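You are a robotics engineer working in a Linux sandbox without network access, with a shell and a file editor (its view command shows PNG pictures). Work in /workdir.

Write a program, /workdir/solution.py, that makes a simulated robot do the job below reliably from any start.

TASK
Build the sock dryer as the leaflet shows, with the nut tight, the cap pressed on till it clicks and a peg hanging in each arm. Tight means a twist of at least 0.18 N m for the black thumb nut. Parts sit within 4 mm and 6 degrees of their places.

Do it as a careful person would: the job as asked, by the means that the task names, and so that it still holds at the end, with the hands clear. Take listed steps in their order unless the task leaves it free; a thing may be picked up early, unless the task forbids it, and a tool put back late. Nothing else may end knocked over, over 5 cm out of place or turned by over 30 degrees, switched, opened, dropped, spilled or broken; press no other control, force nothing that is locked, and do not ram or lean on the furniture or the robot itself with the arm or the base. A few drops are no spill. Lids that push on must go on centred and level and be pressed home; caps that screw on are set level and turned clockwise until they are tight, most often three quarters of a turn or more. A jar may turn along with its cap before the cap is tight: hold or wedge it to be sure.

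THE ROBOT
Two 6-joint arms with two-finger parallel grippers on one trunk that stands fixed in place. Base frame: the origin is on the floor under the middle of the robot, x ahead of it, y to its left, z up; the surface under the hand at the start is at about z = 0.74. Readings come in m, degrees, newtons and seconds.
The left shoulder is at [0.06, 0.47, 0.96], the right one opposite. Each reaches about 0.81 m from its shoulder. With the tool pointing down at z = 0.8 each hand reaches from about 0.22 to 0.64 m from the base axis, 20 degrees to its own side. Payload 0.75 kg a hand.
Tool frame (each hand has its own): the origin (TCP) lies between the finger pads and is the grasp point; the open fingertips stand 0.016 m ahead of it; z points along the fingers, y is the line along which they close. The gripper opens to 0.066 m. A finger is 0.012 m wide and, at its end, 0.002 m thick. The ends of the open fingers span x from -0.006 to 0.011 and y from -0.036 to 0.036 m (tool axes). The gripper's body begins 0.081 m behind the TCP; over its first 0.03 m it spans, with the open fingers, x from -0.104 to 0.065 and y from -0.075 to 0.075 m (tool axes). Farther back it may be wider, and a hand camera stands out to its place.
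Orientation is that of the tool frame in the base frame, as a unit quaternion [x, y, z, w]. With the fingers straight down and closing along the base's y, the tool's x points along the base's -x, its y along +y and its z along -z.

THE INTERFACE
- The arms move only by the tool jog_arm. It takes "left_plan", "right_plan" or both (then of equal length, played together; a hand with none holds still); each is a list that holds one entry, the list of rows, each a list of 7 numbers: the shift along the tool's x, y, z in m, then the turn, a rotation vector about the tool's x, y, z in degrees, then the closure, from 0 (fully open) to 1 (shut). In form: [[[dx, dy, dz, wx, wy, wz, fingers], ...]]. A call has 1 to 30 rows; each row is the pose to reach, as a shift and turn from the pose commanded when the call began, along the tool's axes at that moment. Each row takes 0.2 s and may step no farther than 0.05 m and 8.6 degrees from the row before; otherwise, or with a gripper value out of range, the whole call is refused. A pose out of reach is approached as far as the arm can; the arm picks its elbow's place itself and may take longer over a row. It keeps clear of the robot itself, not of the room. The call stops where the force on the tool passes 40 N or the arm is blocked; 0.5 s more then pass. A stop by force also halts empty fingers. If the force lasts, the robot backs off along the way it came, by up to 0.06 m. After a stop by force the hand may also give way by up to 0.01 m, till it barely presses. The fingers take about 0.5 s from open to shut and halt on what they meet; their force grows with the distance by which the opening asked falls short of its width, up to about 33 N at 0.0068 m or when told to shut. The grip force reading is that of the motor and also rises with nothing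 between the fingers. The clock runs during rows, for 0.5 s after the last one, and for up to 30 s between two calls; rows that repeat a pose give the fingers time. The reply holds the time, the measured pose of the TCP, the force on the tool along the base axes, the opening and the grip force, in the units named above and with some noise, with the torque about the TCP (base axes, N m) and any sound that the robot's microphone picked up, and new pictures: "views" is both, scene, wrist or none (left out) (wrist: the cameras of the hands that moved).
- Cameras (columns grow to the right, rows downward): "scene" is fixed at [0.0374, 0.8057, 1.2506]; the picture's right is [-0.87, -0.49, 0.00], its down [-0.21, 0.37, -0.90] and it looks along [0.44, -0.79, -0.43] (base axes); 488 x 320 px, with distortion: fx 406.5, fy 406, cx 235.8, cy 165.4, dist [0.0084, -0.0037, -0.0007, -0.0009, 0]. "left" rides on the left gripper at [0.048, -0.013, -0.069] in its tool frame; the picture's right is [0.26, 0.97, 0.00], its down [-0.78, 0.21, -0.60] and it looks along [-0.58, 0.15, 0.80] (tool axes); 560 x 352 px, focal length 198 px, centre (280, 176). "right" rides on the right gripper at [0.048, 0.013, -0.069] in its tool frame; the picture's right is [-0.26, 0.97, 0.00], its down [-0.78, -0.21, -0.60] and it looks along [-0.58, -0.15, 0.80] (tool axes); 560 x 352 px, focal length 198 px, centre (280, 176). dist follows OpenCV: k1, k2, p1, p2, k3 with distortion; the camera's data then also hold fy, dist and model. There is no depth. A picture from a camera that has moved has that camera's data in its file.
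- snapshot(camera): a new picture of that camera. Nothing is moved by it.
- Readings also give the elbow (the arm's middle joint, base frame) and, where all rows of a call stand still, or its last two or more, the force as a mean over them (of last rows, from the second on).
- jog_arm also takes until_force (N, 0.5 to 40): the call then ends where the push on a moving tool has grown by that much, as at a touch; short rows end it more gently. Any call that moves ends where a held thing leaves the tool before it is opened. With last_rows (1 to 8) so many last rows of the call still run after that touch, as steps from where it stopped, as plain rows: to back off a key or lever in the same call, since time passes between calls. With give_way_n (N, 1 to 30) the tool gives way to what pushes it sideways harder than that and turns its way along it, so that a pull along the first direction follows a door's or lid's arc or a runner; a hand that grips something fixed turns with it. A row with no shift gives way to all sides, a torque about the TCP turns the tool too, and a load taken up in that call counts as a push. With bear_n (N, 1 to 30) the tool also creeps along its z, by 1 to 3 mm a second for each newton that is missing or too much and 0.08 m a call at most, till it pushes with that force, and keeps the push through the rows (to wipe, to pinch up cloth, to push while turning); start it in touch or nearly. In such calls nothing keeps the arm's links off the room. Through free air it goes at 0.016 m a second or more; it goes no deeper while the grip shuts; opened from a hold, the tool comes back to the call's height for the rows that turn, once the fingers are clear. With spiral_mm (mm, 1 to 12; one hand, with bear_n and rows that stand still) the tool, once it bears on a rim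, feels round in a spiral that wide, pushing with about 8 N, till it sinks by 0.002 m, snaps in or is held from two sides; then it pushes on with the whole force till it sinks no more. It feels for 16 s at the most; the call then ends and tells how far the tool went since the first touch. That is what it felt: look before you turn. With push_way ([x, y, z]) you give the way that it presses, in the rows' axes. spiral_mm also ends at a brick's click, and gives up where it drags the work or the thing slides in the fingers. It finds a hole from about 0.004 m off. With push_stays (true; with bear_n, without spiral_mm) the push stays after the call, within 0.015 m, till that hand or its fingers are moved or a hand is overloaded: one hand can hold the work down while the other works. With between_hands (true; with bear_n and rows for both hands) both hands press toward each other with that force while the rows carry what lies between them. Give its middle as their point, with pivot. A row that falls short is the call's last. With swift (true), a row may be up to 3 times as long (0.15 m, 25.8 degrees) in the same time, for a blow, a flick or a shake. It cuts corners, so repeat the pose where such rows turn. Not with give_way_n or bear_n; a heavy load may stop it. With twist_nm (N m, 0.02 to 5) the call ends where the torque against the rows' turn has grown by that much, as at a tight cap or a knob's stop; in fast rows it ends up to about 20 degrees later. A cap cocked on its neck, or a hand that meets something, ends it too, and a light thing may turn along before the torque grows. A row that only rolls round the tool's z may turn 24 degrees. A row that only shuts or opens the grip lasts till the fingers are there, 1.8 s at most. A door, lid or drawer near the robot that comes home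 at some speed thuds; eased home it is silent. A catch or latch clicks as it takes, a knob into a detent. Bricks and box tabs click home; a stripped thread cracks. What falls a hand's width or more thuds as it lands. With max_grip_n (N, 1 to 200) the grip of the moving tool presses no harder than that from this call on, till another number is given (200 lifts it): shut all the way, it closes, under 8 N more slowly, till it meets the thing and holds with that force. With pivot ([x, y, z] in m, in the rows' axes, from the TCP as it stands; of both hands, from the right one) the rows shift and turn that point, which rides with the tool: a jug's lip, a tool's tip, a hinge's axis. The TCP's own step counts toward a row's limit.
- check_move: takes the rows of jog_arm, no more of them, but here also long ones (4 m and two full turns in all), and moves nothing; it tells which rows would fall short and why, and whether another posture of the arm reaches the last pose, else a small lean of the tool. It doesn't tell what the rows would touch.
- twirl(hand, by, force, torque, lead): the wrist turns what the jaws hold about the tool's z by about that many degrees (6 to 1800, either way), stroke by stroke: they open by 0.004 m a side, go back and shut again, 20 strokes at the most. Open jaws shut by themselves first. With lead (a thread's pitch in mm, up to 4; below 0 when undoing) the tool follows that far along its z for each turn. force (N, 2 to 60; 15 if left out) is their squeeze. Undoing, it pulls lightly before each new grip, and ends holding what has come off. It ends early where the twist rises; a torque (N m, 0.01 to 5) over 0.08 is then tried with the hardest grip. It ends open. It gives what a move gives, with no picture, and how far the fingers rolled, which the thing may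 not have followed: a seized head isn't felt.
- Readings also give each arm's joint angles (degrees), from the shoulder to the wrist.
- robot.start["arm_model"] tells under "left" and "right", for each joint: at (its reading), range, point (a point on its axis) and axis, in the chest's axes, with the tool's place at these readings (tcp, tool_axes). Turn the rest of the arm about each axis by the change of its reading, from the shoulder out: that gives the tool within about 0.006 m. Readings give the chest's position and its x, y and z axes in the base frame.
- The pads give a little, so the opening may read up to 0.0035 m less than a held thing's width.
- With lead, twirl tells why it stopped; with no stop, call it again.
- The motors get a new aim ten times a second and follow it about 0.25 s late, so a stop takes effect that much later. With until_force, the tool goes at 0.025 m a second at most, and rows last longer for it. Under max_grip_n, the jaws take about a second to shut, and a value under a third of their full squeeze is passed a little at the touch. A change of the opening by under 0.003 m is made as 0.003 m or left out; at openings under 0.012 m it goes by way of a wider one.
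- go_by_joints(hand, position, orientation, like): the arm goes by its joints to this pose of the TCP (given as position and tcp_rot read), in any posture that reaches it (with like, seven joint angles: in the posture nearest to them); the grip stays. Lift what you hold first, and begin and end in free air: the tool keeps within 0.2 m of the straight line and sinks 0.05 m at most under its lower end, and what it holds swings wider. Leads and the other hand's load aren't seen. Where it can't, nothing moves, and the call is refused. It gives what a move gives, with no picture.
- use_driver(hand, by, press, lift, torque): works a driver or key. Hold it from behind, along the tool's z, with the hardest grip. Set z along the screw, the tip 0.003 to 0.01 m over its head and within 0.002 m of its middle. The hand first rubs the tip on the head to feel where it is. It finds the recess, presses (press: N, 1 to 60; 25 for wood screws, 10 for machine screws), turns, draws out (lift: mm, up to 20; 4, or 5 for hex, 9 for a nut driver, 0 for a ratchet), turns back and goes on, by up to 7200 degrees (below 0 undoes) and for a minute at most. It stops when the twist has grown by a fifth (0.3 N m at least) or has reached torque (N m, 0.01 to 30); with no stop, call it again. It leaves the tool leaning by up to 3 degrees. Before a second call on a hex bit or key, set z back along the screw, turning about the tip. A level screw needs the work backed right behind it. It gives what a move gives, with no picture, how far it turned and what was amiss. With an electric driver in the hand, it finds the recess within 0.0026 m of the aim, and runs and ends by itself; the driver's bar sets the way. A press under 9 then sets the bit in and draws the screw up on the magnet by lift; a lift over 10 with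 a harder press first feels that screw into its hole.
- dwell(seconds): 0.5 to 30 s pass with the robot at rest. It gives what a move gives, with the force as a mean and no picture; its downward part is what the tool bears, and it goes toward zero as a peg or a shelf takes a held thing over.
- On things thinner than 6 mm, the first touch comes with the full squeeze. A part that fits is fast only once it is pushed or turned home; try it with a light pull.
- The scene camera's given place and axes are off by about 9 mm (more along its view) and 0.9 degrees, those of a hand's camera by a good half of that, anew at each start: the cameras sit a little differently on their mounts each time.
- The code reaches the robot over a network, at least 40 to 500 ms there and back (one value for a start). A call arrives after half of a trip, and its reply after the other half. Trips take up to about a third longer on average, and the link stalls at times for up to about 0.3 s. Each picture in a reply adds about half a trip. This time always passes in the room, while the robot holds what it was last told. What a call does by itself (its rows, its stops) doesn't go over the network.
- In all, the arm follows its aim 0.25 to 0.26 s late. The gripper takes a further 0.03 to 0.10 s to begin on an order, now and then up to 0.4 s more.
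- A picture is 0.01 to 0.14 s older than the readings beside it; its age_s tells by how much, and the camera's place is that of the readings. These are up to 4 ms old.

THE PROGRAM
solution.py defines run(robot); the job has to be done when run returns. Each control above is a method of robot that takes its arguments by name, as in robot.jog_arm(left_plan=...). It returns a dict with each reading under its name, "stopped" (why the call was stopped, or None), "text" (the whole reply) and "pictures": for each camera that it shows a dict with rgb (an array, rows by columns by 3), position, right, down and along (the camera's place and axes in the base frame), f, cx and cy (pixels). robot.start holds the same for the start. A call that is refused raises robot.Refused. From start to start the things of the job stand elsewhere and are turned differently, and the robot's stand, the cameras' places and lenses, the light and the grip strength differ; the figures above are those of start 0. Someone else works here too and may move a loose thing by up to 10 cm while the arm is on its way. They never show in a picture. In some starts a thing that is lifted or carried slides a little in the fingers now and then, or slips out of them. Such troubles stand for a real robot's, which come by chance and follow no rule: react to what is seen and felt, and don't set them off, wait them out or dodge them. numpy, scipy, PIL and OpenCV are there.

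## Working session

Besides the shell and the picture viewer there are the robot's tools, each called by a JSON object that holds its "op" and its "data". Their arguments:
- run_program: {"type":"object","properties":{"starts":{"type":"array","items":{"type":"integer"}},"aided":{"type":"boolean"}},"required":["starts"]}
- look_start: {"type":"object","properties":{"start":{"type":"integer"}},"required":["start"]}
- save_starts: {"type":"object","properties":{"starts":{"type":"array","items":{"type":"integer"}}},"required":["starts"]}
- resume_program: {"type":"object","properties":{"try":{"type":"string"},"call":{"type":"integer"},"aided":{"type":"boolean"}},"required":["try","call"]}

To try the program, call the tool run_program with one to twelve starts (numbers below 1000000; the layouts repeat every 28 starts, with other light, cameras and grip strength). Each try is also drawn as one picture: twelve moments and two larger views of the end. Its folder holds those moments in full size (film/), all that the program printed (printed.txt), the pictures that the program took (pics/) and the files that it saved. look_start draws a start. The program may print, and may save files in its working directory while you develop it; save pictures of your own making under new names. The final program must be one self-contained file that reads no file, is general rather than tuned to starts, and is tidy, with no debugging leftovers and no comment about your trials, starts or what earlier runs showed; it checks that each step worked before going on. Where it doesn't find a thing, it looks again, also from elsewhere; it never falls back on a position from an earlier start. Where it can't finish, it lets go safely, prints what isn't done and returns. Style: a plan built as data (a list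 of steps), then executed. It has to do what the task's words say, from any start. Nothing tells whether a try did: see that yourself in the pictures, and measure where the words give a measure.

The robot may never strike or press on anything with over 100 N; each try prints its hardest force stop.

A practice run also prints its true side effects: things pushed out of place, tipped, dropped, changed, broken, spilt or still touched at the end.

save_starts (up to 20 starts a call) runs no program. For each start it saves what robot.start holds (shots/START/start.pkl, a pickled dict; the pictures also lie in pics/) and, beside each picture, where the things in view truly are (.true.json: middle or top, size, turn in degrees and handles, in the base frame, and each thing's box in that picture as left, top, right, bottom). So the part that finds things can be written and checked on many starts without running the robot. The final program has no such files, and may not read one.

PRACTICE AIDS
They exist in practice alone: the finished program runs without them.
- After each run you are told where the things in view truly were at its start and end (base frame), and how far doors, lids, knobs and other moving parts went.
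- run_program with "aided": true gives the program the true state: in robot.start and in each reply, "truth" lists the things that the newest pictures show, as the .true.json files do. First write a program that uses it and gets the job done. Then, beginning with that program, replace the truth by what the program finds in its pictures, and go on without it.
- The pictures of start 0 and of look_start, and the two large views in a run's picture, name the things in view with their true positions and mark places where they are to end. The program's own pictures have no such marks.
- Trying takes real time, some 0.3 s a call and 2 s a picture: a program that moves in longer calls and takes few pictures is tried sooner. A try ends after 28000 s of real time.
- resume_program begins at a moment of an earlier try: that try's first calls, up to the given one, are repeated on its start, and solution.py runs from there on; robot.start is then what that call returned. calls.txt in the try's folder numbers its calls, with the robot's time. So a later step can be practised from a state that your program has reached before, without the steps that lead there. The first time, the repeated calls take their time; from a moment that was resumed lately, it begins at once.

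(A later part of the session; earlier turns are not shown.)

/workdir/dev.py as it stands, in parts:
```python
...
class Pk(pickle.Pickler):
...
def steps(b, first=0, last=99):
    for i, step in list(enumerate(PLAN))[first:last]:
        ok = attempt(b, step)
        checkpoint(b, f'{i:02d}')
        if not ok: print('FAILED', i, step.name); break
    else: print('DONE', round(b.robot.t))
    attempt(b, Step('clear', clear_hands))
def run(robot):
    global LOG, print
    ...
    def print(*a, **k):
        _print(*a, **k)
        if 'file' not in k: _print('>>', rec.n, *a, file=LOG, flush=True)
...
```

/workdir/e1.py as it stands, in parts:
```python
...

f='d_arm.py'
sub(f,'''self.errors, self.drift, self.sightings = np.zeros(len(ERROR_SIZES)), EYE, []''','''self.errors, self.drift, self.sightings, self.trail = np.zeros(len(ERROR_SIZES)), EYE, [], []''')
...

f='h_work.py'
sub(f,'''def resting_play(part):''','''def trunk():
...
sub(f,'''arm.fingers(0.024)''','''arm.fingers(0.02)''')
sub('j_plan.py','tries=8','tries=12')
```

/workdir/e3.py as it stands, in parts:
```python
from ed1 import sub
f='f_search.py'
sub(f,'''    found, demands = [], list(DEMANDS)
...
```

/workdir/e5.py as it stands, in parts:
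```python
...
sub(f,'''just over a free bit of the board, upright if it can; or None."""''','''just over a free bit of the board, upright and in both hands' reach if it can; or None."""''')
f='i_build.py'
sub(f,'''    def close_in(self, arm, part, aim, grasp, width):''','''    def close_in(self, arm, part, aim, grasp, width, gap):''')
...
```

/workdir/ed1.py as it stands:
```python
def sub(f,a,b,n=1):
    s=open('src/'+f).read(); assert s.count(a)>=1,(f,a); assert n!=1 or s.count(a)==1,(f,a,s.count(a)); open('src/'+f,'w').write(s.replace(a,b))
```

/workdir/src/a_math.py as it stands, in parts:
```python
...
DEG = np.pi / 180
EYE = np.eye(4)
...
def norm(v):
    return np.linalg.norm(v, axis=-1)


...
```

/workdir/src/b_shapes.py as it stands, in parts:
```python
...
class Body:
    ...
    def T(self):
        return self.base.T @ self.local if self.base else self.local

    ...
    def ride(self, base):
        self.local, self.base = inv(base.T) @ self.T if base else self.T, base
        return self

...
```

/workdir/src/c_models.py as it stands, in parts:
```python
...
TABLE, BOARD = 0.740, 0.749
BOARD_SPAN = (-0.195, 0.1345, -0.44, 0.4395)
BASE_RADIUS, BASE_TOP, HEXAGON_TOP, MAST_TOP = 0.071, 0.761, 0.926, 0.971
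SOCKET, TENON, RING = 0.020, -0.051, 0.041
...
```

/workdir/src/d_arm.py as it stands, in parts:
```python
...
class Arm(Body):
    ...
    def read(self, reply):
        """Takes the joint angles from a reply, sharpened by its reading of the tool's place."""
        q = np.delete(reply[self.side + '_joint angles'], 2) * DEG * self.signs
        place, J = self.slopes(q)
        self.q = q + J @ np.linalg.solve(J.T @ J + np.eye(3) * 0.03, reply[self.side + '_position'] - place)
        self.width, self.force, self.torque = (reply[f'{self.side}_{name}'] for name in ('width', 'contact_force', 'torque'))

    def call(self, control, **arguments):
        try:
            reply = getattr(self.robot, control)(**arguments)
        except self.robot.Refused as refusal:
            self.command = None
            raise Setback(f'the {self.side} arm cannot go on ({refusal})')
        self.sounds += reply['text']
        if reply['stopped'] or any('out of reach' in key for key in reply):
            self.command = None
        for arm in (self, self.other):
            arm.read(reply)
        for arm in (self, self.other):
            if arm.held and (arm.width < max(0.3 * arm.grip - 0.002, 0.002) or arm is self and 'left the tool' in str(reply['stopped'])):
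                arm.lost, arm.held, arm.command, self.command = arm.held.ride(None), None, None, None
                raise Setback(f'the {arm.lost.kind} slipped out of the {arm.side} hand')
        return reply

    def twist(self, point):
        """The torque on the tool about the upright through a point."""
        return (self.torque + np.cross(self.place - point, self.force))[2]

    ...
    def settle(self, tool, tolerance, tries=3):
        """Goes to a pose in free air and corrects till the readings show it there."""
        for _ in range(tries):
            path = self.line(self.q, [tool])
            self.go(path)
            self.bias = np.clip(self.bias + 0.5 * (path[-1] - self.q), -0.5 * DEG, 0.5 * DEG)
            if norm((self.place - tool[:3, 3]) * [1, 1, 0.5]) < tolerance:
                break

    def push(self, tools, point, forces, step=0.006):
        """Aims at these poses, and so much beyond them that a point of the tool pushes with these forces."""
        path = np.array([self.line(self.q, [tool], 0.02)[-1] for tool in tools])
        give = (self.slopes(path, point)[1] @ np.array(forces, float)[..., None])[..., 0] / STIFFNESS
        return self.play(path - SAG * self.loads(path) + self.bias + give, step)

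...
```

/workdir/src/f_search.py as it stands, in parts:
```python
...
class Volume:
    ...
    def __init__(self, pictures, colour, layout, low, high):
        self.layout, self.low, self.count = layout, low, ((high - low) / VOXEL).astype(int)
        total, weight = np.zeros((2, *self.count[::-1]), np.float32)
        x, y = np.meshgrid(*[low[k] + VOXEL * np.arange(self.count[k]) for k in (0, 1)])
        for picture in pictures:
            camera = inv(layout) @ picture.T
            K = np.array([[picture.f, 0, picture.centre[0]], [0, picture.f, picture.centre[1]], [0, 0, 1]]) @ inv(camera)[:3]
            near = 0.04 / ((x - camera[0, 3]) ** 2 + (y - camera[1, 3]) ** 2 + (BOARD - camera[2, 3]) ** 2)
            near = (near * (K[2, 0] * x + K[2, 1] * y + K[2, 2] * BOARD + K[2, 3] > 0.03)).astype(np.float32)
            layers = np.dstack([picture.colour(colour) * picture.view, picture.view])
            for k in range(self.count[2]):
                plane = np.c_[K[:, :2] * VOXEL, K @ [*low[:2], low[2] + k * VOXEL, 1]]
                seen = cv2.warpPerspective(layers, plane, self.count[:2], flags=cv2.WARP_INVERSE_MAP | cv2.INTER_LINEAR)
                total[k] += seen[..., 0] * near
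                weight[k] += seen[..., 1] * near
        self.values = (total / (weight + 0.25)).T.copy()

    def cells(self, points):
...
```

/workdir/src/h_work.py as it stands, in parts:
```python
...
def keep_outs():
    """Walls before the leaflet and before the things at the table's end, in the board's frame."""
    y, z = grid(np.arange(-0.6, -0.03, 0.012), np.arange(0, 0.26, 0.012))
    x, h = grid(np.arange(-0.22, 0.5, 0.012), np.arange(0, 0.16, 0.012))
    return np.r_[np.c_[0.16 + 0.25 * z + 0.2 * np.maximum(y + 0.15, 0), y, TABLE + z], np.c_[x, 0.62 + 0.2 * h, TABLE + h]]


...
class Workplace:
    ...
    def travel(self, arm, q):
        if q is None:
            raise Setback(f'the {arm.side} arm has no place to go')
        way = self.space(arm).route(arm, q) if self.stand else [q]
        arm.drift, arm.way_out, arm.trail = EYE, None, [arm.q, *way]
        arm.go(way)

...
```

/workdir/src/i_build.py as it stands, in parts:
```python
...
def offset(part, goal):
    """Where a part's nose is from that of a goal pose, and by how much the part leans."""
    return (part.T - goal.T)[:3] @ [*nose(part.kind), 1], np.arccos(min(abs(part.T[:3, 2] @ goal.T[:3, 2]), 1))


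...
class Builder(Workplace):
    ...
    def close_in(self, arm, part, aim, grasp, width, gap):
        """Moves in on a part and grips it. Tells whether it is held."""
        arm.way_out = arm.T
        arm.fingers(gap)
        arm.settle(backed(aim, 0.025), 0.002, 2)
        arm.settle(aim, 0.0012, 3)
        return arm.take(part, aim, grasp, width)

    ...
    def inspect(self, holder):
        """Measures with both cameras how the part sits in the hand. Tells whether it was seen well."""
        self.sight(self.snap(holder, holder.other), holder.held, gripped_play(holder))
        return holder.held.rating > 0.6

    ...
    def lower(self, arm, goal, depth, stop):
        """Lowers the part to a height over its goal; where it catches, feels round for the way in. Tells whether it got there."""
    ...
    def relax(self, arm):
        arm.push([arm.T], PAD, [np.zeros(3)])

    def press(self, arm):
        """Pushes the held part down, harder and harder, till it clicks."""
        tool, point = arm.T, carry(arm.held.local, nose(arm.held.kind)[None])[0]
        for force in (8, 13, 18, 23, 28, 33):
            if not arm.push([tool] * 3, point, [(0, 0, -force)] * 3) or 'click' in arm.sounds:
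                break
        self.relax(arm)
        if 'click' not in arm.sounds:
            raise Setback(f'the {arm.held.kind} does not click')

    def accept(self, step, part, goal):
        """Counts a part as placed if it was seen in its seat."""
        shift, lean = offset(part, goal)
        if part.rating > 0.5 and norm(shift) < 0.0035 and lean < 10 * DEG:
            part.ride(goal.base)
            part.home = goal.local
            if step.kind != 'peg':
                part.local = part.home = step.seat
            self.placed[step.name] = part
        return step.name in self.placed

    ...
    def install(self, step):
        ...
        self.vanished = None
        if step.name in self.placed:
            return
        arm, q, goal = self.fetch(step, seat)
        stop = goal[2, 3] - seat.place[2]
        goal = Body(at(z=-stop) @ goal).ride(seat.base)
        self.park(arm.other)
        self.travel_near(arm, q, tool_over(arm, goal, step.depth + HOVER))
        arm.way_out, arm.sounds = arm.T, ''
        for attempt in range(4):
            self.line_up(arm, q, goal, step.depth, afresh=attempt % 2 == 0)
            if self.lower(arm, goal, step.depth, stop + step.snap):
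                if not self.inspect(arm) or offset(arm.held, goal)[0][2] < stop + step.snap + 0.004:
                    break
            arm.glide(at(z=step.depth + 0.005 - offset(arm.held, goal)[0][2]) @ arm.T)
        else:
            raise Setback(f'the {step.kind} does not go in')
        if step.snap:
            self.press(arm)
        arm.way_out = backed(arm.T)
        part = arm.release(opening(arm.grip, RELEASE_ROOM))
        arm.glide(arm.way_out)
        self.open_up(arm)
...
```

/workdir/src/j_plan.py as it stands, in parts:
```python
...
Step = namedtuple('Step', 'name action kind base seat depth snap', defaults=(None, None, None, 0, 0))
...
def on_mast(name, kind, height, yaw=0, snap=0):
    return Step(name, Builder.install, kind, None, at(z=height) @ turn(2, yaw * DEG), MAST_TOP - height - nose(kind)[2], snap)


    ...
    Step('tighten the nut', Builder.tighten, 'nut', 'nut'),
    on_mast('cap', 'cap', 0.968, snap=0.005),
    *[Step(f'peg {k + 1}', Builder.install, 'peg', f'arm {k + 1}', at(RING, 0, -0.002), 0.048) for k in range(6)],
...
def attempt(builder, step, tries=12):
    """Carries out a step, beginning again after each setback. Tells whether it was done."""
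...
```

View /workdir/v/a.png

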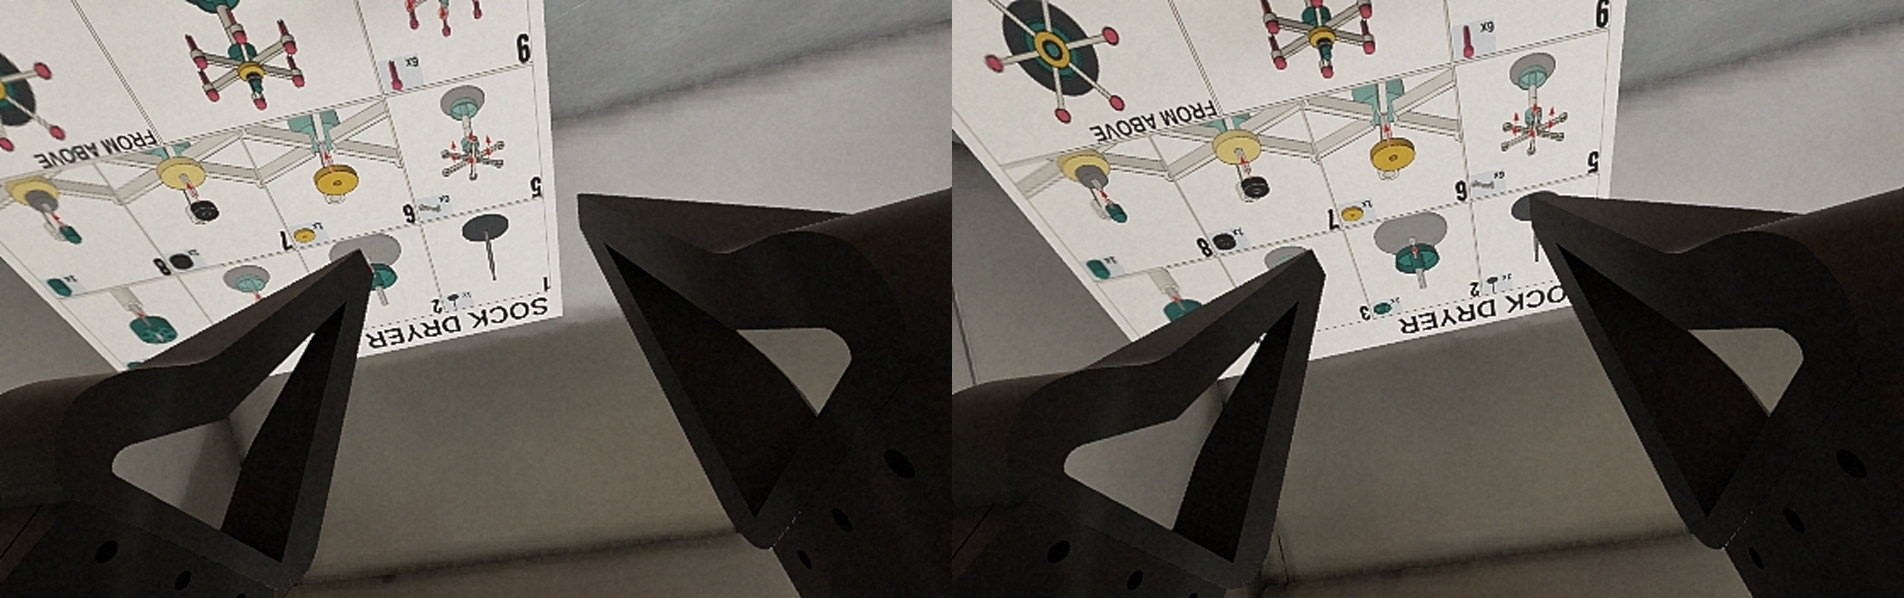

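```bash
cd /workdir && export OMP_NUM_THREADS=1 OPENBLAS_NUM_THREADS=1 && cat > e7.py <<'E'
from ed1 import sub
f='d_arm.py'
sub(f,'''        self.sounds += reply['text']
        if reply['stopped'] or any('out of reach' in key for key in reply):
            self.command = None
        for arm in (self, self.other):
            arm.read(reply)
''','''        for arm in (self, self.other):
            arm.read(reply)
            arm.sounds += str(reply.get('heard', ''))
            if reply['stopped'] or any('out of reach' in key for key in reply):
                arm.command = None
''')
sub(f,'''arm.lost, arm.held, arm.command, self.command = arm.held.ride(None), None, None, None
''','''arm.lost, arm.held = arm.held.ride(None), None
''')
sub(f,'''    def twist(self, point):''','''    def heard_click(self):
        """Whether something has clicked home and not popped off since."""
        return max(self.sounds.rfind('click'), self.sounds.rfind('snap')) > self.sounds.rfind('pop')

    def twist(self, point):''')
sub(f,'''            self.bias = np.clip(self.bias + 0.5 * (path[-1] - self.q), -0.5 * DEG, 0.5 * DEG)
''','''            miss = path[-1] - self.q
            self.bias = np.clip(self.bias + 0.8 * miss - 0.3 * np.clip(miss, -0.4 * DEG, 0.4 * DEG), -2 * DEG, 2 * DEG)
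''')
f='h_work.py'
sub(f,'''        arm.drift, arm.way_out, arm.trail = EYE, None, [arm.q, *way]
''','''        arm.drift, arm.way_out, arm.trail, arm.bias = EYE, None, [arm.q, *way], np.clip(arm.bias, -0.4 * DEG, 0.4 * DEG)
''')
f='f_search.py'
sub(f,'''        self.values = (total / (weight + 0.25)).T.copy()
''','''        self.values = (total / (weight + 0.25) * ((x < LEAFLET[0]) | (y > LEAFLET[1]))).T.copy()
''')
sub('c_models.py','''BASE_RADIUS, BASE_TOP''','''LEAFLET = (0.16, -0.03)
BASE_RADIUS, BASE_TOP''',0) if 0 else None
s=open('src/c_models.py').read().replace('''BOARD_SPAN = (-0.195, 0.1345, -0.44, 0.4395)
''','''BOARD_SPAN, LEAFLET = (-0.195, 0.1345, -0.44, 0.4395), (0.16, -0.03)
'''); open('src/c_models.py','w').write(s)
sub('h_work.py','np.arange(-0.6, -0.03, 0.012)','np.arange(-0.6, LEAFLET[1], 0.012)')
sub('h_work.py','np.c_[0.16 + 0.25 * z','np.c_[LEAFLET[0] + 0.25 * z')
f='i_build.py'
sub(f,'''        arm.settle(aim, 0.0012, 3)''','''        arm.settle(aim, 0.0012, 4)''')
sub(f,'''        for force in (8, 13, 18, 23, 28, 33):
            if not arm.push([tool] * 3, point, [(0, 0, -force)] * 3) or 'click' in arm.sounds:
                break
        self.relax(arm)
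        if 'click' not in arm.sounds:
''','''        for force in (7, 10, 13, 16, 19, 22):
            if arm.heard_click() or not arm.push([tool] * 3, point, [(0, 0, -force)] * 3):
                break
        self.relax(arm)
        if not arm.heard_click():
''')
sub(f,'''        """Counts a part as placed if it was seen in its seat."""
        shift, lean = offset(part, goal)
        if part.rating > 0.5 and norm(shift) < 0.0035 and lean < 10 * DEG:
''','''        """Counts a part as placed if it was seen in its seat, and heard to click where it has to."""
        shift, lean = offset(part, goal)
        if self.arms[0].heard_click() if step.snap else part.rating > 0.5 and norm(shift) < 0.0035 and lean < 10 * DEG:
''')
sub(f,'''        arm.way_out, arm.sounds = arm.T, ''
''','''        arm.way_out, arm.sounds, arm.other.sounds = arm.T, '', ''
''')
sub(f,'''            if self.lower(arm, goal, step.depth, stop + step.snap):
                if not self.inspect(arm) or offset(arm.held, goal)[0][2] < stop + step.snap + 0.004:
                    break
''','''            down = self.lower(arm, goal, step.depth, stop + step.snap)
            if step.snap and arm.heard_click() or down and (not self.inspect(arm) or offset(arm.held, goal)[0][2] < stop + step.snap + 0.004):
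                break
''')
sub('j_plan.py',"on_mast('cap', 'cap', 0.968, snap=0.005)","on_mast('cap', 'cap', 0.9725, snap=0.0015)")
s=open('dev.py').read().replace("if not ok: print('FAILED', i, step.name); break","""if not ok:
            print('FAILED', i, step.name)
            if i < 13: break
            attempt(b, Step('clear', clear_hands), 3)"""); open('dev.py','w').write(s)
E
python3 e7.py && python3 mk.py s7.py
```

```text
(no output)
```

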